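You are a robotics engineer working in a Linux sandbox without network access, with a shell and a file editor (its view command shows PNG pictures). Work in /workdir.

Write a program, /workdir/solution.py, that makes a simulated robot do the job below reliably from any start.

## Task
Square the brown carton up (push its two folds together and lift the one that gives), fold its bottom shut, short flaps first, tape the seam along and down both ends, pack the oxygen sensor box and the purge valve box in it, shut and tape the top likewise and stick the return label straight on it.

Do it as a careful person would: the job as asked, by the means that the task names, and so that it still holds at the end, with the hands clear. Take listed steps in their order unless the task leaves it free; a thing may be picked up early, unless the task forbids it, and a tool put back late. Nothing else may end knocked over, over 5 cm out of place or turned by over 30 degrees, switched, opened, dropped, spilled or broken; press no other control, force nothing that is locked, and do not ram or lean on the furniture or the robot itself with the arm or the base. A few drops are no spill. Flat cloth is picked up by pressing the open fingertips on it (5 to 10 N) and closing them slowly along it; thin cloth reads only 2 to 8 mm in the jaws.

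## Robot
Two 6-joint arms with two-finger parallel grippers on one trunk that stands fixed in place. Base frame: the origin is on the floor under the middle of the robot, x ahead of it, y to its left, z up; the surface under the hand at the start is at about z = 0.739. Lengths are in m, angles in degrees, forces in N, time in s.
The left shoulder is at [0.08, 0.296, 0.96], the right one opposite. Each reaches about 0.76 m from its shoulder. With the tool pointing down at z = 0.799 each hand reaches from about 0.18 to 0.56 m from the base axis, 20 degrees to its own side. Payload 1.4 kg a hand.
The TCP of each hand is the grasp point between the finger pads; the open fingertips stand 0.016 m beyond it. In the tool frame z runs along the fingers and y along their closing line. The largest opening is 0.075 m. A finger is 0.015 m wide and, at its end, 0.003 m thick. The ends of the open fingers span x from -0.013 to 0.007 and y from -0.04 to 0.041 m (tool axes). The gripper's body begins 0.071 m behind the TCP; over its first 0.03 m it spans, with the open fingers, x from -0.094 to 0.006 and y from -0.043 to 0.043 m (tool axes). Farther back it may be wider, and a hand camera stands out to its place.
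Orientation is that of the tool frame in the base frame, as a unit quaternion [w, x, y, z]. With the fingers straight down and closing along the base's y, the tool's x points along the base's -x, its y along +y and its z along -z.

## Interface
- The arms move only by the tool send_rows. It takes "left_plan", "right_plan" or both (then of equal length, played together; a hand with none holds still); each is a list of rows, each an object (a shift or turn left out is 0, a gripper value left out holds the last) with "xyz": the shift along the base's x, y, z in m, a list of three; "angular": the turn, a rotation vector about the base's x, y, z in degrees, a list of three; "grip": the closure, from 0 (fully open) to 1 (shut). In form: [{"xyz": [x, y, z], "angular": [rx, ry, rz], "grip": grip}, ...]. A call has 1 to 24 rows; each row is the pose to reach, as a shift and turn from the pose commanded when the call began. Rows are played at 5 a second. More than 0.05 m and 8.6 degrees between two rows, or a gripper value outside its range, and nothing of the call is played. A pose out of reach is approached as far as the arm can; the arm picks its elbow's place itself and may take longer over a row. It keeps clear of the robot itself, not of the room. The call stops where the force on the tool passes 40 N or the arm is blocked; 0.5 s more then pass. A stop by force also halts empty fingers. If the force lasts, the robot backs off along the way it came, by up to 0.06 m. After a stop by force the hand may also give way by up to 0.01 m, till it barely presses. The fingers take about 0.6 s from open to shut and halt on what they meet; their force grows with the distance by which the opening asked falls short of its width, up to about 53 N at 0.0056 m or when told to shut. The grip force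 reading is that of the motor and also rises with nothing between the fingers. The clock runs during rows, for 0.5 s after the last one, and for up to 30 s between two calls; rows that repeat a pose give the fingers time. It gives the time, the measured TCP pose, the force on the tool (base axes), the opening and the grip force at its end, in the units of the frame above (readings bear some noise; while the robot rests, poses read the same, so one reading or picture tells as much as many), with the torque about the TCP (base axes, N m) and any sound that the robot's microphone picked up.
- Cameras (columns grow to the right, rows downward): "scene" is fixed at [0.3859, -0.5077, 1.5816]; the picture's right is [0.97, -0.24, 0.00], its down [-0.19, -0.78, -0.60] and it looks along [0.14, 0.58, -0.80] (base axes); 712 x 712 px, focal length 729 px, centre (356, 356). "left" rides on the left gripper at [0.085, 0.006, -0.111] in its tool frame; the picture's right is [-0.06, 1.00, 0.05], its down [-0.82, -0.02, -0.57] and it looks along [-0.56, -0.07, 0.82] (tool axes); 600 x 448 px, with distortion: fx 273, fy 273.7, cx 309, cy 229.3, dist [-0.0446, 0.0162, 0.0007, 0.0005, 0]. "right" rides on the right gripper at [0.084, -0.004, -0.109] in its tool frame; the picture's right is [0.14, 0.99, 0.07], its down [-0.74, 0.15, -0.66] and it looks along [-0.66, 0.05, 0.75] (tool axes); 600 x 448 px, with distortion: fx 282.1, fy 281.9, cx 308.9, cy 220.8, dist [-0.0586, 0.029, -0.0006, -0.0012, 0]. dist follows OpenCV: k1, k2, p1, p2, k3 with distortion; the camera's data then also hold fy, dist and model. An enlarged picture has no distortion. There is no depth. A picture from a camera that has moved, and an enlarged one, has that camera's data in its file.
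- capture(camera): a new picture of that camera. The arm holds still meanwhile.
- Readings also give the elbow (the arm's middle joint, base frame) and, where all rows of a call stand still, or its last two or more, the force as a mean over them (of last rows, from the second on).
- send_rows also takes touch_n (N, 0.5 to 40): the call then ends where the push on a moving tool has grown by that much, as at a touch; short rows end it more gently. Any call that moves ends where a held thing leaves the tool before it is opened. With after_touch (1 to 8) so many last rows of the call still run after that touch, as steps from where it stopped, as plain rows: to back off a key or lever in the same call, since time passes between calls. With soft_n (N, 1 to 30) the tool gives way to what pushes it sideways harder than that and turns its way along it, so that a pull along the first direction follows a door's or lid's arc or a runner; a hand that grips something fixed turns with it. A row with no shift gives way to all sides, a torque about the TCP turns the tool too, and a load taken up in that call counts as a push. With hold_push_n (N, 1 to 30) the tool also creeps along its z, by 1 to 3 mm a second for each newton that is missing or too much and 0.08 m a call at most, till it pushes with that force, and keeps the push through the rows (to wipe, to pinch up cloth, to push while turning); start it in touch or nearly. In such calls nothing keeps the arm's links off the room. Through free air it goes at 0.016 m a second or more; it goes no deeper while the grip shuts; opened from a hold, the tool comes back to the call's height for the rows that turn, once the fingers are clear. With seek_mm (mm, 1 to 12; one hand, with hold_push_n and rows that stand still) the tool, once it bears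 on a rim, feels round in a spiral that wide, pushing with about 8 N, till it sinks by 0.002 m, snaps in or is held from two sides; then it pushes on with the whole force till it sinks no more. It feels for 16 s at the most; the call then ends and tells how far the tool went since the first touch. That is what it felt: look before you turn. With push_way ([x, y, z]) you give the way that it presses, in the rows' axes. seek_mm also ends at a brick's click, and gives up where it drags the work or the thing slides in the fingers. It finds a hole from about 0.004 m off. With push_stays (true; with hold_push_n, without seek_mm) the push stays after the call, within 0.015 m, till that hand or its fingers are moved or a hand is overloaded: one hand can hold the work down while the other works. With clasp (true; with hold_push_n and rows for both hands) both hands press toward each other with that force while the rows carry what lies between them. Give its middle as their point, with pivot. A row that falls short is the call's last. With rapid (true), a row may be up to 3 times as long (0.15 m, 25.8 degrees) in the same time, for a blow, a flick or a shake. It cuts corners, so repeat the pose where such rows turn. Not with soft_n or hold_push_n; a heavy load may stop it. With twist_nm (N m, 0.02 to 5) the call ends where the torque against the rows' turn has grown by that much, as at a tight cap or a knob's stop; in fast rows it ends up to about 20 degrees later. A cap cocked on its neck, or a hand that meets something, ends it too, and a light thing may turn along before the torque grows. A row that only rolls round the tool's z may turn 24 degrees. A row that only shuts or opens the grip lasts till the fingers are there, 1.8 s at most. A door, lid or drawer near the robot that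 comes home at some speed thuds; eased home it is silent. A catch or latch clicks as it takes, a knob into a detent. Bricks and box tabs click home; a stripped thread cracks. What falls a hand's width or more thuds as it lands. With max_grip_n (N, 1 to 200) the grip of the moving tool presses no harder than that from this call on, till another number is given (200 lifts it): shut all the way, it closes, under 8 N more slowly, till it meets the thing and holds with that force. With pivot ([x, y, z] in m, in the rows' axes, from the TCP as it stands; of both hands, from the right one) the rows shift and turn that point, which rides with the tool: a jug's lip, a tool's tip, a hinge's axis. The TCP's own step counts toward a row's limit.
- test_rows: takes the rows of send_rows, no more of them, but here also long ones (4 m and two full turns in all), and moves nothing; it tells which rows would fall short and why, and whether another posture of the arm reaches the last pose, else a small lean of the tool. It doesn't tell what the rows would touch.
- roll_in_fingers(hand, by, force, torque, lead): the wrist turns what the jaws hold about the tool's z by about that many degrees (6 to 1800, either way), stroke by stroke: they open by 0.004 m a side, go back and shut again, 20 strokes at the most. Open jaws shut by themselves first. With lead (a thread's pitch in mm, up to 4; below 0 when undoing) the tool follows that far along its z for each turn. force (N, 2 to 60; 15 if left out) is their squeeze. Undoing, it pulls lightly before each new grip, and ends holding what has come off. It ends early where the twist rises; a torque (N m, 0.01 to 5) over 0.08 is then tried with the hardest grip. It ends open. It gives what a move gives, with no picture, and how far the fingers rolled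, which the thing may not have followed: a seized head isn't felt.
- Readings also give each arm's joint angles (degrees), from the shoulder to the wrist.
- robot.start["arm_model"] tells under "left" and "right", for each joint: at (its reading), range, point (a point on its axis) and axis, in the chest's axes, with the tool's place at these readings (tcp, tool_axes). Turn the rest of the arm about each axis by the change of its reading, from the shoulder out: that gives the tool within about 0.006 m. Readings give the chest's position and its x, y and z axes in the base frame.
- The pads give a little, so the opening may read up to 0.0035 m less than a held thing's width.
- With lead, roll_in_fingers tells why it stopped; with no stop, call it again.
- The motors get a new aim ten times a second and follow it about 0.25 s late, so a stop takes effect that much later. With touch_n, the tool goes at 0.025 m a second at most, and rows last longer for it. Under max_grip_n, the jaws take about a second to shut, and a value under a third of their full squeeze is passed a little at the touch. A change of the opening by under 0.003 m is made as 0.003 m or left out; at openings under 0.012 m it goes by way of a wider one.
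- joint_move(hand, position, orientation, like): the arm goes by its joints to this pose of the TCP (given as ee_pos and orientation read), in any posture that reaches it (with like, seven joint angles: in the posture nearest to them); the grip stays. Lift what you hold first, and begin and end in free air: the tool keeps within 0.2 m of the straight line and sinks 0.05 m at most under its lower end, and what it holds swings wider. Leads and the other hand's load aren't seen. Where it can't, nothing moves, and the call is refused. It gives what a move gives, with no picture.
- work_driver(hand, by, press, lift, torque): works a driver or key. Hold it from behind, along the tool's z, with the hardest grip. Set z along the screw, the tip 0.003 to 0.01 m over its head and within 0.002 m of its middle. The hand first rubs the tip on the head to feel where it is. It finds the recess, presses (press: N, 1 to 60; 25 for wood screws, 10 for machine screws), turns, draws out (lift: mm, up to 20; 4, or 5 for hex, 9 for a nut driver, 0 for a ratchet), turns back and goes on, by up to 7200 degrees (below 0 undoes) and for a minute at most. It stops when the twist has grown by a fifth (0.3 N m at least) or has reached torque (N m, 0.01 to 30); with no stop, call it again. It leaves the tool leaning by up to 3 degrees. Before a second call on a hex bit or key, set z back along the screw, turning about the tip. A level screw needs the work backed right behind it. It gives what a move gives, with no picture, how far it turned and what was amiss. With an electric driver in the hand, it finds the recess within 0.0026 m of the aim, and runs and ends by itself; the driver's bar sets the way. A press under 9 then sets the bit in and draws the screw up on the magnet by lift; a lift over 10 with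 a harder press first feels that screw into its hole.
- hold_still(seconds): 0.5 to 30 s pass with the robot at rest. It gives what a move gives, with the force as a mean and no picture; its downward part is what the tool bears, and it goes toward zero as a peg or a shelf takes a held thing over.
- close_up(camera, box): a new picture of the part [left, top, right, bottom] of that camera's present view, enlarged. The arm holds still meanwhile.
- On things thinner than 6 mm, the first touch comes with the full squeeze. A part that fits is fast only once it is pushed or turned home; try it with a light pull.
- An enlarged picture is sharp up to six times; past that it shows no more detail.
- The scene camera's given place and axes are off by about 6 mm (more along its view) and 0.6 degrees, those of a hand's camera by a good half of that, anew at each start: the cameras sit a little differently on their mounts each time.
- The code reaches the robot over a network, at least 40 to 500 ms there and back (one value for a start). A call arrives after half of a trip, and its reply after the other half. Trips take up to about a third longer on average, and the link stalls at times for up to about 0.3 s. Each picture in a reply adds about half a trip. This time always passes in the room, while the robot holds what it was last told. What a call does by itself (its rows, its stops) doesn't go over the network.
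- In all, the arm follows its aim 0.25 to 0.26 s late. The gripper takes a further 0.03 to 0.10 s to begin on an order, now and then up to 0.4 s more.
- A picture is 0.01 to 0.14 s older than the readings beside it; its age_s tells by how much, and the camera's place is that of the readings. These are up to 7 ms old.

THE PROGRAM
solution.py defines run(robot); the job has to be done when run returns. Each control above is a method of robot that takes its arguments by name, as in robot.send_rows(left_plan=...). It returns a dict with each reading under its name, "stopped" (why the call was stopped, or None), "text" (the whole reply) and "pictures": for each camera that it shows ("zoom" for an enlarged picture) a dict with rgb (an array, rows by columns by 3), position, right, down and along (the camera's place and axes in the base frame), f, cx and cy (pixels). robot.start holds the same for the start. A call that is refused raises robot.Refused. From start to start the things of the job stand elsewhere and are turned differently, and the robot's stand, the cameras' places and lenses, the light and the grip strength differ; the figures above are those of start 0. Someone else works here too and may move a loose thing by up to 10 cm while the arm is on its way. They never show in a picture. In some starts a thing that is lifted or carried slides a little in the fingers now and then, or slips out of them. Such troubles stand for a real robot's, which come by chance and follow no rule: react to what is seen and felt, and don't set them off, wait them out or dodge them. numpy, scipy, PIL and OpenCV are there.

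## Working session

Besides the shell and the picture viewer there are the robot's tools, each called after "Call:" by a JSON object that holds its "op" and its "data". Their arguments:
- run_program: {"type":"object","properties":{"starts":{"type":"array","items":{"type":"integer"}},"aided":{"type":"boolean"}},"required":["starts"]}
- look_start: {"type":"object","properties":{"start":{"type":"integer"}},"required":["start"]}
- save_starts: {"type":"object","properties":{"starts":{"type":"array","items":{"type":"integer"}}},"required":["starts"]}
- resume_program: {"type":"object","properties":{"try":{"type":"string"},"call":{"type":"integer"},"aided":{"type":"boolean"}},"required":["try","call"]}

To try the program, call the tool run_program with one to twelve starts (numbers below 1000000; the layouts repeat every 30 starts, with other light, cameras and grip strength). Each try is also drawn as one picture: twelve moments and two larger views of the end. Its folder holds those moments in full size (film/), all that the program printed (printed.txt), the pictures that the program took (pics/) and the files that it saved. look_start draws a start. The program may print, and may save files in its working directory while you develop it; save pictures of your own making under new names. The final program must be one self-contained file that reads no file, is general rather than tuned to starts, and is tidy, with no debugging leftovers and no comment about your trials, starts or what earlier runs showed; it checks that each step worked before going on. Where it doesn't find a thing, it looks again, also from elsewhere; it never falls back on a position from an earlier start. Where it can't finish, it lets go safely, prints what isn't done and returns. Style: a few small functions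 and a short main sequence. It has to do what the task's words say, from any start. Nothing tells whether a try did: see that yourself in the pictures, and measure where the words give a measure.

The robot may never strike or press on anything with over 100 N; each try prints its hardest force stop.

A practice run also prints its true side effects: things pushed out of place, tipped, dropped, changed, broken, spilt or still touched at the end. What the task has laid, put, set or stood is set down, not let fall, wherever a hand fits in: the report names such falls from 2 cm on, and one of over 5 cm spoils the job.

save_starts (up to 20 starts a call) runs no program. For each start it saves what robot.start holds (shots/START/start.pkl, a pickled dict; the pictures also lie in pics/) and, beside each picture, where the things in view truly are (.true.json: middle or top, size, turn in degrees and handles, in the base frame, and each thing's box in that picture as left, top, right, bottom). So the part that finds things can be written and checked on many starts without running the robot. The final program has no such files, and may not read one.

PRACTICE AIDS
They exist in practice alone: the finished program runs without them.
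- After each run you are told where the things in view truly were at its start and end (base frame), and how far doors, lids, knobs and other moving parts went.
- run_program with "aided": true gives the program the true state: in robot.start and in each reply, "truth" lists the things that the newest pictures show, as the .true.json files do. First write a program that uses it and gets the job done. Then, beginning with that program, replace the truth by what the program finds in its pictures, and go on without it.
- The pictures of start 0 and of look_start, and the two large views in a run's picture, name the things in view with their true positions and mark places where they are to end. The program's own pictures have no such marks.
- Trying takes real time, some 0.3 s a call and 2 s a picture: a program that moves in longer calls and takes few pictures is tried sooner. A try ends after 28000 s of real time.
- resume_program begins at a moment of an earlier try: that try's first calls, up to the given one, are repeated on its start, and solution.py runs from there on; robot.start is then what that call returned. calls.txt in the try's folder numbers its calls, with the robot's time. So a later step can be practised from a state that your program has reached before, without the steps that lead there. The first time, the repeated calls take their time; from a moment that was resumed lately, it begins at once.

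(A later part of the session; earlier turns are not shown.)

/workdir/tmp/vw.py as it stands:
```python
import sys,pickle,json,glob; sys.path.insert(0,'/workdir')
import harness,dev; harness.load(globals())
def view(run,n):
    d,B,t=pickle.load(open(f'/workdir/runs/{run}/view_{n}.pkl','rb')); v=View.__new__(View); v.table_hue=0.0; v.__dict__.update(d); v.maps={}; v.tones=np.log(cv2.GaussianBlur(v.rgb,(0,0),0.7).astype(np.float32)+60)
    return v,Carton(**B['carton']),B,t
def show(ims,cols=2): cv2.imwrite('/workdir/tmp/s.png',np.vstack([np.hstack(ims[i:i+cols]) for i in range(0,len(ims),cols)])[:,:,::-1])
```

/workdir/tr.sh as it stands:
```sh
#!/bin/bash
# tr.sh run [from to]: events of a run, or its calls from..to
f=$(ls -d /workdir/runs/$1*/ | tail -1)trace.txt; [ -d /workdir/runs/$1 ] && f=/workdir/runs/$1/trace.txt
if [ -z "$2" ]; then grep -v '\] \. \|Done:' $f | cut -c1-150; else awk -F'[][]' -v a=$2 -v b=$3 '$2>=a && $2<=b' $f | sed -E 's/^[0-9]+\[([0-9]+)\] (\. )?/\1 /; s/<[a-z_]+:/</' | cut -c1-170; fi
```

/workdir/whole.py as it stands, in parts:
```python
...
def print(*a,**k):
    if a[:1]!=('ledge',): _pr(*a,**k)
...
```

Call:
{"op": "run_program", "data": {"starts": [71,63,64,69,70,73,65,61], "aided": true}}

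```text
start 71: the program ran to its end; ended at 1445 s after 592 calls; force stops 0; side effects: none; picture: runs/138_start71/film.png
truly, at the start (base frame, m): brown carton middle [0.537, -0.267, 0.742], turned -120.0 degrees; oxygen sensor box middle [0.442, 0.027, 0.758], turned -111.0 degrees; brown carton inside top [0.499, -0.245, 0.829], turned -120.0 degrees; purge valve box middle [0.577, 0.016, 0.761], turned -10.0 degrees; return label middle [0.705, -0.026, 0.815], turned -104.0 degrees; brown carton front bottom flap middle [0.456, -0.22, 0.742], turned to 0.0 degrees (shut 90.0, open 0.0); brown carton back bottom flap middle [0.371, -0.367, 0.752], turned to 0.0 degrees (shut 90.0, open 0.0); brown carton left bottom flap middle [0.477, -0.192, 0.749], turned to 0.0 degrees (shut 90.0, open 0.0); brown carton right bottom flap middle [0.357, -0.4, 0.745], turned to -0.0 degrees (shut 90.0, open 0.0); brown carton back wall middle [0.452, -0.414, 0.752], turned to 178.0 degrees (shut 90.0, open 0.0); brown carton left wall middle [0.555, -0.237, 0.749], turned to 2.0 degrees (shut 90.0, open 0.0); brown carton right wall middle [0.434, -0.445, 0.745], turned to 2.0 degrees (shut 90.0, open 0.0); brown carton front top flap middle [0.618, -0.315, 0.742], turned to 0.0 degrees (shut 90.0, open 0.0); brown carton left top flap middle [0.633, -0.282, 0.749], turned to 0.0 degrees (shut 90.0, open 0.0); brown carton back top flap middle [0.533, -0.462, 0.752], turned to 0.0 degrees (shut 90.0, open 0.0); brown carton right top flap middle [0.512, -0.49, 0.745], turned to -0.0 degrees (shut 90.0, open 0.0)
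truly, at the end (base frame, m): brown carton middle [0.517, -0.032, 0.793], turned -52.0 degrees; return label middle [0.486, -0.061, 0.845], turned -142.0 degrees; brown carton back top flap middle [0.415, -0.114, 0.843], turned to 90.4 degrees (shut 90.0, open 0.0); brown carton back wall middle [0.381, -0.141, 0.793], turned to 91.0 degrees (shut 90.0, open 0.0); brown carton right top flap middle [0.497, -0.149, 0.836], turned to 95.2 degrees (shut 90.0, open 0.0); brown carton right wall middle [0.524, -0.183, 0.793], turned to 89.0 degrees (shut 90.0, open 0.0); brown carton front top flap middle [0.483, -0.059, 0.843], turned to 90.5 degrees (shut 90.0, open 0.0); red tape gun middle [0.459, -0.665, 0.769], turned -56.0 degrees; brown carton left top flap middle [0.401, -0.024, 0.835], turned to 96.1 degrees (shut 90.0, open 0.0)
truly, parts that move: brown carton front bottom flap turns from 90 (shut) to 0 (open) degrees: 0 at the start, -1 to 90.5 on the way, 90 at the end; brown carton back bottom flap turns from 90 (shut) to 0 (open) degrees: 0 at the start, -3.3 to 90.5 on the way, 90 at the end; brown carton left bottom flap turns from 90 (shut) to 0 (open) degrees: 0 at the start, 0 to 159.5 on the way, 91.6 at the end; brown carton right bottom flap turns from 90 (shut) to 0 (open) degrees: -0 at the start, -0 to 153.5 on the way, 89.7 at the end; brown carton back wall turns from 90 (shut) to 0 (open) degrees: 178 at the start, 45 to 178 on the way, 91 at the end; brown carton left wall turns from 90 (shut) to 0 (open) degrees: 2 at the start, 2 to 135 on the way, 89 at the end; brown carton right wall turns from 90 (shut) to 0 (open) degrees: 2 at the start, 2 to 135 on the way, 89 at the end; brown carton front top flap turns from 90 (shut) to 0 (open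) degrees: 0 at the start, -50.5 to 90.6 on the way, 90.5 at the end
calls 592 1615 s real

start 63: the program ran to its end; ended at 1409 s after 454 calls; force stops 0; side effects: none; picture: runs/138_start63/film.png
truly, at the start (base frame, m): brown carton middle [0.403, -0.101, 0.739], turned -103.0 degrees; oxygen sensor box middle [0.353, 0.163, 0.755], turned -123.0 degrees; brown carton inside top [0.359, -0.091, 0.826], turned -103.0 degrees; purge valve box middle [0.474, 0.072, 0.758], turned -15.0 degrees; return label middle [0.609, -0.046, 0.812], turned -111.0 degrees; brown carton left bottom flap middle [0.323, -0.046, 0.746], turned to 0.0 degrees (shut 90.0, open 0.0); brown carton back bottom flap middle [0.274, -0.246, 0.749], turned to 0.0 degrees (shut 90.0, open 0.0); brown carton front bottom flap middle [0.311, -0.08, 0.739], turned to 0.0 degrees (shut 90.0, open 0.0); brown carton left wall middle [0.41, -0.066, 0.746], turned to 2.0 degrees (shut 90.0, open 0.0); brown carton back wall middle [0.365, -0.266, 0.749], turned to 178.0 degrees (shut 90.0, open 0.0); brown carton right bottom flap middle [0.27, -0.281, 0.742], turned to -0.0 degrees (shut 90.0, open 0.0); brown carton right wall middle [0.357, -0.301, 0.742], turned to 2.0 degrees (shut 90.0, open 0.0); brown carton left top flap middle [0.498, -0.086, 0.746], turned to 0.0 degrees (shut 90.0, open 0.0); brown carton back top flap middle [0.457, -0.287, 0.749], turned to 0.0 degrees (shut 90.0, open 0.0); brown carton front top flap middle [0.494, -0.121, 0.739], turned to 0.0 degrees (shut 90.0, open 0.0); brown carton right top flap middle [0.445, -0.32, 0.742], turned to -0.0 degrees (shut 90.0, open 0.0)
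truly, at the end (base frame, m): brown carton middle [0.311, -0.187, 0.861], turned -38.0 degrees; oxygen sensor box middle [0.353, 0.163, 0.755], turned -123.0 degrees; purge valve box middle [0.464, 0.215, 0.758], turned -51.0 degrees; return label middle [0.609, -0.046, 0.812], turned -111.0 degrees; brown carton right top flap middle [0.326, -0.313, 0.981], turned to 1.6 degrees (shut 90.0, open 0.0); brown carton right wall middle [0.382, -0.243, 0.983], turned to 88.5 degrees (shut 90.0, open 0.0); brown carton back top flap middle [0.389, -0.367, 0.861], turned to 1.3 degrees (shut 90.0, open 0.0); brown carton front top flap middle [0.254, -0.261, 0.861], turned to 0.4 degrees (shut 90.0, open 0.0); brown carton back wall middle [0.448, -0.294, 0.861], turned to 91.5 degrees (shut 90.0, open 0.0); brown carton back bottom flap middle [0.445, -0.228, 0.862], turned to 90.2 degrees (shut 90.0, open 0.0); brown carton front bottom flap middle [0.376, -0.174, 0.86], turned to 90.3 degrees (shut 90.0, open 0.0); brown carton left top flap middle [0.322, -0.309, 0.74], turned to 0.9 degrees (shut 90.0, open 0.0); brown carton left wall middle [0.377, -0.239, 0.739], turned to 88.5 degrees (shut 90.0, open 0.0); red tape gun middle [0.337, -0.714, 0.766], turned 15.0 degrees
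truly, parts that move: brown carton left bottom flap turns from 90 (shut) to 0 (open) degrees: 0 at the start, 0 to 164.2 on the way, 95.2 at the end; brown carton back bottom flap turns from 90 (shut) to 0 (open) degrees: 0 at the start, -6.9 to 90.5 on the way, 90.2 at the end; brown carton front bottom flap turns from 90 (shut) to 0 (open) degrees: 0 at the start, -4.1 to 90.5 on the way, 90.3 at the end; brown carton left wall turns from 90 (shut) to 0 (open) degrees: 2 at the start, 2 to 135 on the way, 88.5 at the end; brown carton back wall turns from 90 (shut) to 0 (open) degrees: 178 at the start, 45 to 178 on the way, 91.5 at the end; brown carton right bottom flap turns from 90 (shut) to 0 (open) degrees: -0 at the start, -0 to 160.8 on the way, 93.8 at the end; brown carton right wall turns from 90 (shut) to 0 (open) degrees: 2 at the start, 2 to 135 on the way, 88.5 at the end; brown carton left top flap turns from 90 (shut) to 0 (open) degrees: 0 at the start, 0 to 0.9 on the way, 0.9 at the end
0[31] Trouble: stopped in row 3 (left hand): the held thing left the tool
0[53] Trouble: stopped in row 3 (left hand): the held thing left the tool
6[359] Trouble: the carton is not to be seen
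6[380] Trouble: the carton is not to be seen
6[402] Trouble: the carton is not to be seen
6[423] Trouble: the carton is not to be seen
6[446] Trouble: the carton is not to be seen
6[454] Stopped: a step went wrong five times. Not done: turning the carton ov
calls 454 1704 s real

start 64: the program ran to its end; ended at 1703 s after 682 calls; force stops 0; side effects: none; picture: runs/138_start64/film.png
truly, at the start (base frame, m): brown carton middle [0.398, -0.053, 0.734], turned -48.0 degrees; oxygen sensor box middle [0.331, 0.153, 0.75], turned -99.0 degrees; brown carton inside top [0.364, -0.083, 0.821], turned -48.0 degrees; purge valve box middle [0.447, 0.256, 0.753], turned 146.0 degrees; return label middle [0.569, 0.211, 0.807], turned -92.0 degrees; brown carton left bottom flap middle [0.307, -0.087, 0.741], turned to 0.0 degrees (shut 90.0, open 0.0); brown carton front bottom flap middle [0.327, -0.116, 0.734], turned to 0.0 degrees (shut 90.0, open 0.0); brown carton left wall middle [0.374, -0.027, 0.741], turned to 2.0 degrees (shut 90.0, open 0.0); brown carton left top flap middle [0.442, 0.033, 0.741], turned to 0.0 degrees (shut 90.0, open 0.0); brown carton back bottom flap middle [0.44, -0.243, 0.744], turned to 0.0 degrees (shut 90.0, open 0.0); brown carton front top flap middle [0.468, 0.009, 0.734], turned to 0.0 degrees (shut 90.0, open 0.0); brown carton back wall middle [0.51, -0.181, 0.744], turned to 178.0 degrees (shut 90.0, open 0.0); brown carton right bottom flap middle [0.466, -0.267, 0.737], turned to -0.0 degrees (shut 90.0, open 0.0); brown carton right wall middle [0.534, -0.207, 0.737], turned to 2.0 degrees (shut 90.0, open 0.0); brown carton back top flap middle [0.581, -0.118, 0.744], turned to 0.0 degrees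 (shut 90.0, open 0.0)
truly, at the end (base frame, m): brown carton middle [0.471, -0.04, 0.784], turned -56.0 degrees; return label middle [0.437, -0.071, 0.837], turned -147.0 degrees; brown carton back top flap middle [0.365, -0.118, 0.835], turned to 90.3 degrees (shut 90.0, open 0.0); brown carton right top flap middle [0.442, -0.158, 0.828], turned to 94.6 degrees (shut 90.0, open 0.0); brown carton back wall middle [0.329, -0.142, 0.785], turned to 92.2 degrees (shut 90.0, open 0.0); brown carton right wall middle [0.467, -0.193, 0.785], turned to 87.8 degrees (shut 90.0, open 0.0); red tape gun middle [0.544, -0.452, 0.761], turned 13.0 degrees; brown carton front top flap middle [0.435, -0.064, 0.835], turned to 90.4 degrees (shut 90.0, open 0.0); brown carton left top flap middle [0.358, -0.025, 0.827], turned to 95.8 degrees (shut 90.0, open 0.0); label feeder middle [0.595, 0.21, 0.77], turned -92.0 degrees
truly, parts that move: brown carton left bottom flap turns from 90 (shut) to 0 (open) degrees: 0 at the start, -0.2 to 165.4 on the way, 95.1 at the end; brown carton front bottom flap turns from 90 (shut) to 0 (open) degrees: 0 at the start, -3.2 to 90.5 on the way, 90 at the end; brown carton left wall turns from 90 (shut) to 0 (open) degrees: 2 at the start, 2 to 135 on the way, 87.8 at the end; brown carton left top flap turns from 90 (shut) to 0 (open) degrees: 0 at the start, 0 to 159.4 on the way, 95.8 at the end; brown carton back bottom flap turns from 90 (shut) to 0 (open) degrees: 0 at the start, -7.1 to 90.4 on the way, 90 at the end; brown carton front top flap turns from 90 (shut) to 0 (open) degrees: 0 at the start, -50.6 to 90.4 on the way, 90.4 at the end; brown carton back wall turns from 90 (shut) to 0 (open) degrees: 178 at the start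, 45 to 178 on the way, 92.2 at the end; brown carton right bottom flap turns from 90 (shut) to 0 (open) degrees: -0 at the start, -0 to 154.4 on the way, 89.7 at the end
10[496] Trouble: stopped in row 7 (right hand): the held thing left the tool
10[530] Trouble: stopped in row 6 (right hand): the held thing left the tool
calls 682 1873 s real

start 69: the program ran to its end; ended at 1489 s after 603 calls; force stops 0; side effects: none; picture: runs/138_start69/film.png
truly, at the start (base frame, m): brown carton middle [0.528, -0.239, 0.752], turned -83.0 degrees; oxygen sensor box middle [0.398, -0.013, 0.769], turned -153.0 degrees; brown carton inside top [0.484, -0.245, 0.838], turned -83.0 degrees; purge valve box middle [0.518, 0.046, 0.773], turned 82.0 degrees; return label middle [0.635, 0.063, 0.825], turned -91.0 degrees; brown carton front bottom flap middle [0.435, -0.252, 0.752], turned to 0.0 degrees (shut 90.0, open 0.0); brown carton left bottom flap middle [0.434, -0.216, 0.758], turned to 0.0 degrees (shut 90.0, open 0.0); brown carton back bottom flap middle [0.457, -0.42, 0.761], turned to 0.0 degrees (shut 90.0, open 0.0); brown carton right bottom flap middle [0.466, -0.454, 0.755], turned to -0.0 degrees (shut 90.0, open 0.0); brown carton left wall middle [0.524, -0.205, 0.758], turned to 2.0 degrees (shut 90.0, open 0.0); brown carton back wall middle [0.55, -0.408, 0.761], turned to 178.0 degrees (shut 90.0, open 0.0); brown carton right wall middle [0.555, -0.443, 0.755], turned to 2.0 degrees (shut 90.0, open 0.0); brown carton left top flap middle [0.613, -0.193, 0.758], turned to 0.0 degrees (shut 90.0, open 0.0); brown carton front top flap middle [0.621, -0.227, 0.752], turned to 0.0 degrees (shut 90.0, open 0.0); brown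 carton back top flap middle [0.643, -0.396, 0.761], turned to 0.0 degrees (shut 90.0, open 0.0); brown carton right top flap middle [0.644, -0.431, 0.755], turned to -0.0 degrees (shut 90.0, open 0.0)
truly, at the end (base frame, m): brown carton middle [0.478, -0.027, 0.802], turned -54.0 degrees; return label middle [0.446, -0.058, 0.855], turned -144.0 degrees; brown carton back top flap middle [0.373, -0.105, 0.853], turned to 90.4 degrees (shut 90.0, open 0.0); brown carton right top flap middle [0.453, -0.143, 0.845], turned to 94.6 degrees (shut 90.0, open 0.0); brown carton back wall middle [0.338, -0.131, 0.802], turned to 90.9 degrees (shut 90.0, open 0.0); brown carton right wall middle [0.479, -0.178, 0.802], turned to 89.1 degrees (shut 90.0, open 0.0); brown carton front top flap middle [0.443, -0.052, 0.853], turned to 90.5 degrees (shut 90.0, open 0.0); brown carton left top flap middle [0.362, -0.014, 0.846], turned to 94.6 degrees (shut 90.0, open 0.0); red tape gun middle [0.536, -0.609, 0.779], turned 7.0 degrees; brown carton left wall middle [0.337, 0.02, 0.802], turned to 89.1 degrees (shut 90.0, open 0.0)
truly, parts that move: brown carton front bottom flap turns from 90 (shut) to 0 (open) degrees: 0 at the start, -0.6 to 90.6 on the way, 90 at the end; brown carton left bottom flap turns from 90 (shut) to 0 (open) degrees: 0 at the start, -0.3 to 162 on the way, 93 at the end; brown carton back bottom flap turns from 90 (shut) to 0 (open) degrees: 0 at the start, -4.6 to 90.8 on the way, 90 at the end; brown carton right bottom flap turns from 90 (shut) to 0 (open) degrees: -0 at the start, -0.1 to 158.1 on the way, 90.9 at the end; brown carton left wall turns from 90 (shut) to 0 (open) degrees: 2 at the start, 2 to 135 on the way, 89.1 at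 the end; brown carton back wall turns from 90 (shut) to 0 (open) degrees: 178 at the start, 45 to 178 on the way, 90.9 at the end; brown carton right wall turns from 90 (shut) to 0 (open) degrees: 2 at the start, 2 to 135 on the way, 89.1 at the end; brown carton left top flap turns from 90 (shut) to 0 (open) degrees: 0 at the start, -0.9 to 155.4 on the way, 94.6 at the end
calls 603 1634 s real

start 70: the program ran to its end; ended at 1325 s after 586 calls; force stops 0; side effects: none; picture: runs/138_start70/film.png
truly, at the start (base frame, m): brown carton middle [0.459, -0.231, 0.748], turned -85.0 degrees; oxygen sensor box middle [0.446, -0.045, 0.765], turned -180.0 degrees; brown carton inside top [0.415, -0.235, 0.834], turned -85.0 degrees; purge valve box middle [0.488, 0.073, 0.768], turned 153.0 degrees; return label middle [0.615, -0.02, 0.821], turned -111.0 degrees; brown carton front bottom flap middle [0.366, -0.24, 0.748], turned to 0.0 degrees (shut 90.0, open 0.0); brown carton left bottom flap middle [0.366, -0.204, 0.754], turned to 0.0 degrees (shut 90.0, open 0.0); brown carton left wall middle [0.456, -0.196, 0.754], turned to 2.0 degrees (shut 90.0, open 0.0); brown carton back bottom flap middle [0.381, -0.409, 0.757], turned to 0.0 degrees (shut 90.0, open 0.0); brown carton back wall middle [0.474, -0.4, 0.757], turned to 178.0 degrees (shut 90.0, open 0.0); brown carton left top flap middle [0.545, -0.188, 0.754], turned to 0.0 degrees (shut 90.0, open 0.0); brown carton front top flap middle [0.553, -0.223, 0.748], turned to 0.0 degrees (shut 90.0, open 0.0); brown carton back top flap middle [0.568, -0.392, 0.757], turned to 0.0 degrees (shut 90.0, open 0.0); red tape gun middle [0.43, -0.628, 0.775], turned 7.0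 degrees; label feeder middle [0.639, -0.03, 0.783], turned -111.0 degrees; leaflet middle [0.753, -0.35, 0.878], turned -95.0 degrees
truly, at the end (base frame, m): brown carton middle [0.485, -0.04, 0.798], turned -56.0 degrees; return label middle [0.453, -0.066, 0.851], turned -145.0 degrees; brown carton right top flap middle [0.457, -0.155, 0.841], turned to 94.7 degrees (shut 90.0, open 0.0); brown carton back top flap middle [0.378, -0.114, 0.849], turned to 90.5 degrees (shut 90.0, open 0.0); brown carton back wall middle [0.342, -0.139, 0.798], turned to 90.4 degrees (shut 90.0, open 0.0); brown carton right wall middle [0.482, -0.19, 0.798], turned to 89.6 degrees (shut 90.0, open 0.0); red tape gun middle [0.423, -0.628, 0.775], turned 7.0 degrees; brown carton front top flap middle [0.449, -0.064, 0.848], turned to 90.6 degrees (shut 90.0, open 0.0); brown carton left top flap middle [0.369, -0.024, 0.84], turned to 96.5 degrees (shut 90.0, open 0.0); brown carton left wall middle [0.345, 0.011, 0.798], turned to 89.6 degrees (shut 90.0, open 0.0)
truly, parts that move: brown carton front bottom flap turns from 90 (shut) to 0 (open) degrees: 0 at the start, -1.1 to 90.6 on the way, 90 at the end; brown carton left bottom flap turns from 90 (shut) to 0 (open) degrees: 0 at the start, -0.1 to 160.7 on the way, 91.2 at the end; brown carton left wall turns from 90 (shut) to 0 (open) degrees: 2 at the start, 2 to 135 on the way, 89.6 at the end; brown carton back bottom flap turns from 90 (shut) to 0 (open) degrees: 0 at the start, -4.6 to 90.6 on the way, 90 at the end; brown carton back wall turns from 90 (shut) to 0 (open) degrees: 178 at the start, 45 to 178 on the way, 90.4 at the end; brown carton left top flap turns from 90 (shut) to 0 (open) degrees: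 0 at the start, -0.3 to 161 on the way, 96.5 at the end; brown carton front top flap turns from 90 (shut) to 0 (open) degrees: 0 at the start, -50.1 to 90.6 on the way, 90.6 at the end; brown carton back top flap turns from 90 (shut) to 0 (open) degrees: 0 at the start, -50.8 to 90.6 on the way, 90.5 at the end
calls 586 1483 s real

start 73: the program ran to its end; ended at 1311 s after 570 calls; force stops 0; side effects: none; picture: runs/138_start73/film.png
truly, at the start (base frame, m): oxygen sensor box middle [0.38, 0.187, 0.761], turned -126.0 degrees; brown carton inside top [0.465, -0.094, 0.832], turned -84.0 degrees; purge valve box middle [0.512, 0.249, 0.763], turned -8.0 degrees; return label middle [0.613, 0.155, 0.819], turned -86.0 degrees; brown carton left bottom flap middle [0.416, -0.064, 0.752], turned to 0.0 degrees (shut 90.0, open 0.0); brown carton front bottom flap middle [0.416, -0.099, 0.745], turned to 0.0 degrees (shut 90.0, open 0.0); brown carton left wall middle [0.506, -0.054, 0.752], turned to 2.0 degrees (shut 90.0, open 0.0); brown carton back bottom flap middle [0.435, -0.268, 0.755], turned to 0.0 degrees (shut 90.0, open 0.0); brown carton right bottom flap middle [0.443, -0.302, 0.748], turned to -0.0 degrees (shut 90.0, open 0.0); brown carton back wall middle [0.529, -0.257, 0.755], turned to 178.0 degrees (shut 90.0, open 0.0); brown carton left top flap middle [0.595, -0.044, 0.752], turned to 0.0 degrees (shut 90.0, open 0.0); brown carton right wall middle [0.532, -0.293, 0.748], turned to 2.0 degrees (shut 90.0, open 0.0); brown carton front top flap middle [0.603, -0.078, 0.745], turned to 0.0 degrees (shut 90.0, open 0.0); brown carton back top flap middle [0.622, -0.247, 0.755], turned to 0.0 degrees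 (shut 90.0, open 0.0); label feeder middle [0.639, 0.157, 0.781], turned -86.0 degrees; brown carton right top flap middle [0.622, -0.282, 0.748], turned to -0.0 degrees (shut 90.0, open 0.0)
truly, at the end (base frame, m): brown carton middle [0.488, -0.039, 0.796], turned -55.0 degrees; return label middle [0.456, -0.068, 0.848], turned -145.0 degrees; brown carton right top flap middle [0.462, -0.155, 0.84], turned to 93.2 degrees (shut 90.0, open 0.0); brown carton back top flap middle [0.383, -0.116, 0.846], turned to 90.3 degrees (shut 90.0, open 0.0); brown carton back wall middle [0.347, -0.141, 0.796], turned to 91.3 degrees (shut 90.0, open 0.0); brown carton right wall middle [0.487, -0.19, 0.796], turned to 88.7 degrees (shut 90.0, open 0.0); brown carton front top flap middle [0.453, -0.063, 0.846], turned to 90.5 degrees (shut 90.0, open 0.0); red tape gun middle [0.588, -0.517, 0.772], turned 25.0 degrees; brown carton left top flap middle [0.373, -0.024, 0.839], turned to 95.2 degrees (shut 90.0, open 0.0)
truly, parts that move: brown carton left bottom flap turns from 90 (shut) to 0 (open) degrees: 0 at the start, 0 to 161.7 on the way, 92.2 at the end; brown carton front bottom flap turns from 90 (shut) to 0 (open) degrees: 0 at the start, -2.9 to 90.5 on the way, 90 at the end; brown carton left wall turns from 90 (shut) to 0 (open) degrees: 2 at the start, 2 to 135 on the way, 88.7 at the end; brown carton back bottom flap turns from 90 (shut) to 0 (open) degrees: 0 at the start, -4.8 to 90.5 on the way, 90 at the end; brown carton right bottom flap turns from 90 (shut) to 0 (open) degrees: -0 at the start, -0 to 153.8 on the way, 89.7 at the end; brown carton back wall turns from 90 (shut) to 0 (open) degrees: 178 at the start, 45 to 178 on the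 way, 91.3 at the end; brown carton left top flap turns from 90 (shut) to 0 (open) degrees: 0 at the start, 0 to 158 on the way, 95.2 at the end; brown carton right wall turns from 90 (shut) to 0 (open) degrees: 2 at the start, 2 to 135 on the way, 88.7 at the end
calls 570 1483 s real

start 65: the program ran to its end; ended at 1313 s after 580 calls; force stops 0; side effects: none; picture: runs/138_start65/film.png
truly, at the start (base frame, m): brown carton middle [0.525, -0.103, 0.734], turned -85.0 degrees; oxygen sensor box middle [0.386, 0.105, 0.75], turned 95.0 degrees; brown carton inside top [0.481, -0.106, 0.821], turned -85.0 degrees; purge valve box middle [0.492, 0.252, 0.753], turned 134.0 degrees; return label middle [0.642, 0.203, 0.807], turned -101.0 degrees; brown carton left bottom flap middle [0.433, -0.075, 0.741], turned to 0.0 degrees (shut 90.0, open 0.0); brown carton front bottom flap middle [0.432, -0.111, 0.734], turned to 0.0 degrees (shut 90.0, open 0.0); brown carton left wall middle [0.522, -0.068, 0.741], turned to 2.0 degrees (shut 90.0, open 0.0); label feeder middle [0.668, 0.198, 0.77], turned -101.0 degrees; brown carton back bottom flap middle [0.447, -0.28, 0.744], turned to 0.0 degrees (shut 90.0, open 0.0); brown carton right bottom flap middle [0.454, -0.315, 0.737], turned to -0.0 degrees (shut 90.0, open 0.0); brown carton left top flap middle [0.612, -0.06, 0.741], turned to 0.0 degrees (shut 90.0, open 0.0); brown carton back wall middle [0.54, -0.272, 0.744], turned to 178.0 degrees (shut 90.0, open 0.0); brown carton front top flap middle [0.619, -0.094, 0.734], turned to 0.0 degrees (shut 90.0, open 0.0); brown carton right wall middle [0.543, -0.307, 0.737], turned to 2.0 degrees (shut 90.0, open 0.0)
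truly, at the end (base frame, m): brown carton middle [0.485, -0.031, 0.785], turned -55.0 degrees; return label middle [0.453, -0.06, 0.837], turned -145.0 degrees; brown carton right top flap middle [0.459, -0.147, 0.83], turned to 92.5 degrees (shut 90.0, open 0.0); brown carton back top flap middle [0.381, -0.109, 0.835], turned to 90.3 degrees (shut 90.0, open 0.0); red tape gun middle [0.485, -0.539, 0.761], turned 49.0 degrees; brown carton back wall middle [0.345, -0.134, 0.785], turned to 91.5 degrees (shut 90.0, open 0.0); brown carton right wall middle [0.485, -0.182, 0.785], turned to 88.5 degrees (shut 90.0, open 0.0); brown carton front top flap middle [0.45, -0.056, 0.835], turned to 90.4 degrees (shut 90.0, open 0.0); brown carton left top flap middle [0.371, -0.017, 0.828], turned to 94.3 degrees (shut 90.0, open 0.0)
truly, parts that move: brown carton left bottom flap turns from 90 (shut) to 0 (open) degrees: 0 at the start, 0 to 159.4 on the way, 91 at the end; brown carton front bottom flap turns from 90 (shut) to 0 (open) degrees: 0 at the start, -2.4 to 90.4 on the way, 90 at the end; brown carton left wall turns from 90 (shut) to 0 (open) degrees: 2 at the start, 2 to 135 on the way, 88.5 at the end; brown carton back bottom flap turns from 90 (shut) to 0 (open) degrees: 0 at the start, -4.7 to 90.5 on the way, 90 at the end; brown carton right bottom flap turns from 90 (shut) to 0 (open) degrees: -0 at the start, -0 to 157.6 on the way, 90.1 at the end; brown carton left top flap turns from 90 (shut) to 0 (open) degrees: 0 at the start, 0 to 156.7 on the way, 94.3 at the end; brown carton back wall turns from 90 (shut) to 0 (open) degrees: 178 at the start, 45 to 178 on the way, 91.5 at the end; brown carton front top flap turns from 90 (shut)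 to 0 (open) degrees: 0 at the start, -50.9 to 90.5 on the way, 90.4 at the end
calls 580 1495 s real

start 61: the program ran to its end; ended at 1902 s after 697 calls; force stops 0; side effects: none; picture: runs/138_start61/film.png
truly, at the start (base frame, m): brown carton middle [0.448, -0.204, 0.736], turned -108.0 degrees; oxygen sensor box middle [0.381, 0.157, 0.751], turned 94.0 degrees; brown carton inside top [0.405, -0.19, 0.822], turned -108.0 degrees; purge valve box middle [0.447, 0.035, 0.754], turned 77.0 degrees; return label middle [0.584, 0.048, 0.809], turned -129.0 degrees; brown carton front bottom flap middle [0.359, -0.175, 0.736], turned to 0.0 degrees (shut 90.0, open 0.0); brown carton left bottom flap middle [0.373, -0.143, 0.742], turned to 0.0 degrees (shut 90.0, open 0.0); brown carton left wall middle [0.459, -0.17, 0.742], turned to 2.0 degrees (shut 90.0, open 0.0); brown carton back bottom flap middle [0.307, -0.337, 0.745], turned to 0.0 degrees (shut 90.0, open 0.0); brown carton back wall middle [0.397, -0.365, 0.745], turned to 178.0 degrees (shut 90.0, open 0.0); brown carton left top flap middle [0.544, -0.197, 0.742], turned to 0.0 degrees (shut 90.0, open 0.0); brown carton front top flap middle [0.537, -0.232, 0.736], turned to 0.0 degrees (shut 90.0, open 0.0); brown carton back top flap middle [0.486, -0.394, 0.745], turned to 0.0 degrees (shut 90.0, open 0.0); leaflet middle [0.689, -0.309, 0.866], turned -103.0 degrees; label feeder middle [0.604, 0.032, 0.771], turned -129.0 degrees; red tape gun middle [0.388, -0.58, 0.763], turned 33.0 degrees
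truly, at the end (base frame, m): brown carton middle [0.498, -0.032, 0.786], turned -56.0 degrees; return label middle [0.467, -0.058, 0.839], turned -146.0 degrees; red tape gun middle [0.387, -0.581, 0.763], turned 34.0 degrees; brown carton right top flap middle [0.47, -0.149, 0.829], turned to 94.9 degrees (shut 90.0, open 0.0); brown carton back top flap middle [0.393, -0.11, 0.837], turned to 90.2 degrees (shut 90.0, open 0.0); brown carton back wall middle [0.357, -0.134, 0.786], turned to 92.2 degrees (shut 90.0, open 0.0); brown carton right wall middle [0.495, -0.184, 0.786], turned to 87.8 degrees (shut 90.0, open 0.0); brown carton front top flap middle [0.462, -0.056, 0.837], turned to 90.4 degrees (shut 90.0, open 0.0); leaflet middle [0.689, -0.309, 0.866], turned -103.0 degrees; brown carton left top flap middle [0.385, -0.016, 0.828], turned to 96.7 degrees (shut 90.0, open 0.0)
truly, parts that move: brown carton front bottom flap turns from 90 (shut) to 0 (open) degrees: 0 at the start, -3 to 90.4 on the way, 90 at the end; brown carton left bottom flap turns from 90 (shut) to 0 (open) degrees: 0 at the start, 0 to 159.9 on the way, 92 at the end; brown carton left wall turns from 90 (shut) to 0 (open) degrees: 2 at the start, 2 to 135 on the way, 87.8 at the end; brown carton back bottom flap turns from 90 (shut) to 0 (open) degrees: 0 at the start, -4.4 to 90.4 on the way, 90 at the end; brown carton back wall turns from 90 (shut) to 0 (open) degrees: 178 at the start, 45 to 178 on the way, 92.2 at the end; brown carton left top flap turns from 90 (shut) to 0 (open) degrees: 0 at the start, 0 to 160.8 on the way, 96.7 at the end; brown carton front top flap turns from 90 (shut) to 0 (open) degrees: 0 at the start, -49.8 to 90.4 on the way, 90.4 at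 the end; brown carton back top flap turns from 90 (shut) to 0 (open) degrees: 0 at the start, -50 to 90.4 on the way, 90.2 at the end
5[224] Trouble: the hand does not hold both long flaps down
5[279] Trouble: the hand does not hold both long flaps down
calls 697 2104 s real
```

```bash
cd /workdir && ./tr.sh 138_start63 | grep '^6\[' | head -20; n=$(./tr.sh 138_start63 | grep 'STEP turning' | sed -E 's/.*\[([0-9]+)\].*/\1/'); ./tr.sh 138_start63 $n 349 | grep -v 'go:14.<1[67]'
```

```text
6[334] STEP turning the carton over
6[359] ! Trouble: the carton is not to be seen
6[363] ! clamp r 1mm 11deg
6[365] cost way<withdraw right 0/16  spare -1  1.94
6[365] ! clamp r 0mm 8deg
6[380] ! Trouble: the carton is not to be seen
6[384] ! clamp r 1mm 11deg
6[386] cost way<withdraw right 0/19  spare -3  2.54
6[386] ! clamp r 1mm 9deg
6[402] ! Trouble: the carton is not to be seen
6[406] ! clamp r 1mm 11deg
6[408] cost way<withdraw right 0/15  spare 1  1.53
6[408] ! clamp r 1mm 15deg
6[423] ! Trouble: the carton is not to be seen
6[427] ! clamp r 1mm 9deg
6[429] cost way<withdraw right 0/16  spare 4  0.90
6[429] ! clamp r 1mm 13deg
6[446] ! Trouble: the carton is not to be seen
6[450] ! clamp r 1mm 11deg
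6[452] cost way<withdraw right 0/21  spare -5  3.11
334 ! Done: shutting and taping the bottom
334 STEP turning the carton over
335 go:144<32 off -3 -1 0, 0 0 0 op 92 fl 2 0 0 0 | 33 52 -8 F 1 1 2 ; 1 -1 -1 F -1 0 0 
336 go:144<32 off -3 -1 0, 0 0 0 op 92 fl 2 0 0 0 | 0 1 -2 F 1 1 2 ; 1 -1 -1 F -2 -1 -1 
337 go:144<32 off -3 -1 0, 0 0 0 op 92 fl 2 0 0 0 | 0 1 -2 F 0 1 2 ; -23 -33 44 F 2 -1 0 
338 go:144<32 off -3 -1 0, 0 0 0 op 92 fl 2 0 0 0 | 0 1 -2 F 0 1 1 ; -1 0 0 F -4 2 0 
339 lead_carton:33<55 off -3 -1 0, 0 0 0 op 92 fl 2 0 0 0 | -1 -1 0 F -1 1 -1 ; -1 -1 0 F 3 -3 -1 
340 lead_carton:37<55 off -3 -2 0, 0 0 0 op 92 fl 1 0 0 0 | 1 -3 2 F -6 8 0 ; -3 2 0 F 9 -8 -1 
341 lead_carton:37<55 off 2 11 12, -50 67 7 op 92 fl 1 0 0 0 | 1 -2 2 F -4 3 -3 ; -5 2 -7 F 1 -4 0 
342 lead_carton:37<55 off 0 3 -39, 60 -67 -1 op 88 fl 90 96 90 96 | 3 -4 7 F -5 6 3 ; -1 1 1 F 2 -5 1 
343 lead_carton:41<55 off 3 -1 -48, -58 69 3 op 92 fl 1 0 0 0 | 2 -2 1 F 0 0 0 ; 0 1 0 F 2 -2 1 
344 lead_carton:42<55 off 8 -36 -48, 62 -65 9 op 88 fl 90 95 90 95 | 2 -1 0 F 3 -2 -2 ; -1 0 0 F -5 3 1 
```

```bash
cd /workdir && ./tr.sh 138_start61 | grep '^5\[' | head -24; ./tr.sh 138_start61 212 224
```

```text
5[175] STEP shutting and taping the bottom
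5[177] cost plan_crease [-0.74  0.85  0.03] 0.70
5[190] seen 0.72 off 2 0 -1, 0 0 0 op 89 fl 0 95 20 96 / 89 fl -4 96 20 100
5[191] cost plan_crease [ 0.72 -0.4  -0.02] 1.17
5[204] seen 0.76 off 2 0 -1, 0 0 0 op 88 fl 20 95 20 96 / 88 fl 20 96 24 100
5[224] ! Trouble: the hand does not hold both long flaps down
5[246] seen 0.76 off 2 0 -1, 0 0 0 op 88 fl 52 95 26 96 / 88 fl 52 90 28 90
5[261] seen 0.78 off 2 0 -1, 0 0 0 op 88 fl 51 95 26 96 / 88 fl 52 90 28 95
5[279] ! Trouble: the hand does not hold both long flaps down
5[283] ! clamp r 0mm 11deg
5[285] cost way<withdraw right 0/24  spare -5  3.31
5[285] ! clamp r 0mm 11deg
5[301] seen 0.75 off 2 -1 -1, 0 0 0 op 88 fl 52 95 26 96 / 88 fl 51 90 28 90
5[316] seen 0.81 off 2 0 -1, 0 0 0 op 88 fl 52 95 26 96 / 88 fl 52 90 28 96
5[337] found gun 0.87 gun off 1 -2 -1, 0 tilt 0
5[351] cost hold_beside_seam [ -0.09   0.07  15.11 -57.66 -42.08] 2.00
5[381] seen 0.86 off 1 0 -1, 0 0 0 op 88 fl 90 95 90 96 / 88 fl 88 90 92 90
212 bend:119<161 off -3 -4 -1, 0 0 0 op 88 fl 60 95 48 96 | 12 8 -3 F 6 1 5 ; -1 -1 -3 F -4 -3 8 
213 bend:119<161 off -6 -6 -1, 0 0 0 op 88 fl 73 95 50 96 | 18 10 1 F 8 2 6 ; -2 -2 -5 F -2 -2 7 
214 bend:119<161 off -8 -8 -1, 0 0 0 op 88 fl 74 95 50 96 | 16 10 -1 F 2 6 5 ; -2 -2 -5 F -2 -3 7 
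215 bend:119<161 off -35 -27 -1, 0 0 2 op 88 fl 90 95 26 96 | 11 16 -16 F 3 0 4 ; -6 -2 -12 F -2 -1 5 
216 bend:119<161 off -38 -29 -1, 0 0 2 op 88 fl 90 95 26 96 | 9 15 -6 F 6 1 8 ; -6 -3 -7 F -2 -3 8 
217 fold_long_flaps:163<241 off -36 -28 -1, 0 0 2 op 88 fl 90 95 26 96 | 13 18 -5 F 6 1 7 ; -5 -2 -6 F -1 -2 10 
218 fold_long_flaps:164<241 off -44 -35 -1, 0 0 2 op 88 fl 90 95 26 96 | 29 32 -5 F 8 2 6 ; -6 -2 -9 F -2 -2 8 
219 fold_long_flaps:165<241 off -58 -50 -1, 0 0 2 op 88 fl 82 95 28 96 | 16 16 -5 F 6 0 9 ; -3 0 -3 F 0 -1 1 
220 fold_long_flaps:166<241 off -62 -55 -1, 0 0 2 op 88 fl 51 95 27 96 | 12 12 -5 F 3 0 10 ; 0 2 3 F 2 2 -2 
221 fold_long_flaps:167<241 off -62 -55 -1, 0 0 2 op 88 fl 51 95 27 96 | 7 12 -9 F 2 1 20 ; 0 2 3 F -1 1 -1 
222 go:144<170 off -63 -56 -1, 0 0 2 op 88 fl 52 95 27 96 | 6 11 -10 F 2 0 20 ; 0 1 -3 F -3 1 -2 
223 go:144<170 off -63 -56 -1, 0 0 2 op 88 fl 52 95 27 96 | 6 11 -10 F 2 1 20 ; 0 0 -1 F -2 1 -1 
224 ! Trouble: the hand does not hold both long flaps down
```

```bash
cd /workdir && ./tr.sh 138_start63 345 350; ./tr.sh 138_start63 | grep '^5\[' | tail -5;  ls runs/138_start63/pics | tr '\n' ' ' | cut -c1-50; ls runs/138_start63/film; sed -n '340,347p' runs/138_start63/calls.txt | cut -c1-200; ls runs/138_start63/ | grep 'view_3[2-5].\.' | tr '\n' ' '; python3 - <<'EOF'
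exec(open('/workdir/tmp/vw.py').read())
import re
ns=sorted(int(re.findall(r'view_(\d+)',f)[0]) for f in glob.glob('/workdir/runs/138_start63/view_*.pkl'))
ns=[n for n in ns if n<=334][-2:]+[n for n in ns if n>344][:2]
show([view('138_start63',n)[0].rgb for n in ns]); print(ns)
EOF
```

```text
345 go:144<170 off -2 -45 1, 0 0 11 op 92 fl 1 0 0 0 | -1 -12 0 F 0 -2 1 ; -1 0 0 F -4 3 2 
346 go:144<170 off -2 -45 1, 0 0 11 op 92 fl 1 0 0 0 | -1 -1 -1 F -1 0 0 ; -1 0 0 F -4 3 1 
347 go:144<170 off -63 -151 36, -59 -66 16 op 92 fl 1 2 0 1 | -1 -1 -1 F -1 3 -2 ; 1 0 2 F 3 -3 2 
350 go:144<170 off -63 -151 36, -59 -66 16 op 92 fl 1 2 0 1 | 1 -2 0 F -4 2 -2 ; 1 0 1 F 2 -1 0 
5[244] cost plan_crease [ 0.73 -0.32 -0.03] 1.88
5[261] seen 0.68 off -1 -2 0, 0 0 0 op 88 fl 20 96 20 97 / 89 fl 20 92 24 100
5[284] found gun 0.89 gun off 4 -2 1, 1 tilt 0
5[298] cost hold_beside_seam [ -0.09   0.07  13.7  -60.05 -52.19] 1.80
5[328] seen 0.70 off -3 -1 0, 0 0 0 op 88 fl 90 96 90 97 / 88 fl 90 90 90 90
000_left.json 000_left.png 000_right.json 000_righ
00_0s.png
01_53s.png
02_98s.png
03_145s.png
04_210s.png
05_304s.png
06_449s.png
07_627s.png
08_873s.png
09_1046s.png
10_1238s.png
11_1409s.png
340 791.5 s send_rows
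341 793.9 s send_rows
342 795.2 s send_rows
343 796.2 s send_rows
344 797.2 s send_rows
345 803.3 s send_rows
346 804.1 s send_rows
347 808.6 s send_rows
view_327.pkl view_328.pkl view_331.pkl view_334.pkl view_348.pkl view_349.pkl view_353.pkl view_354.pkl view_358.pkl view_359.pkl [331, 334, 348, 349]
```

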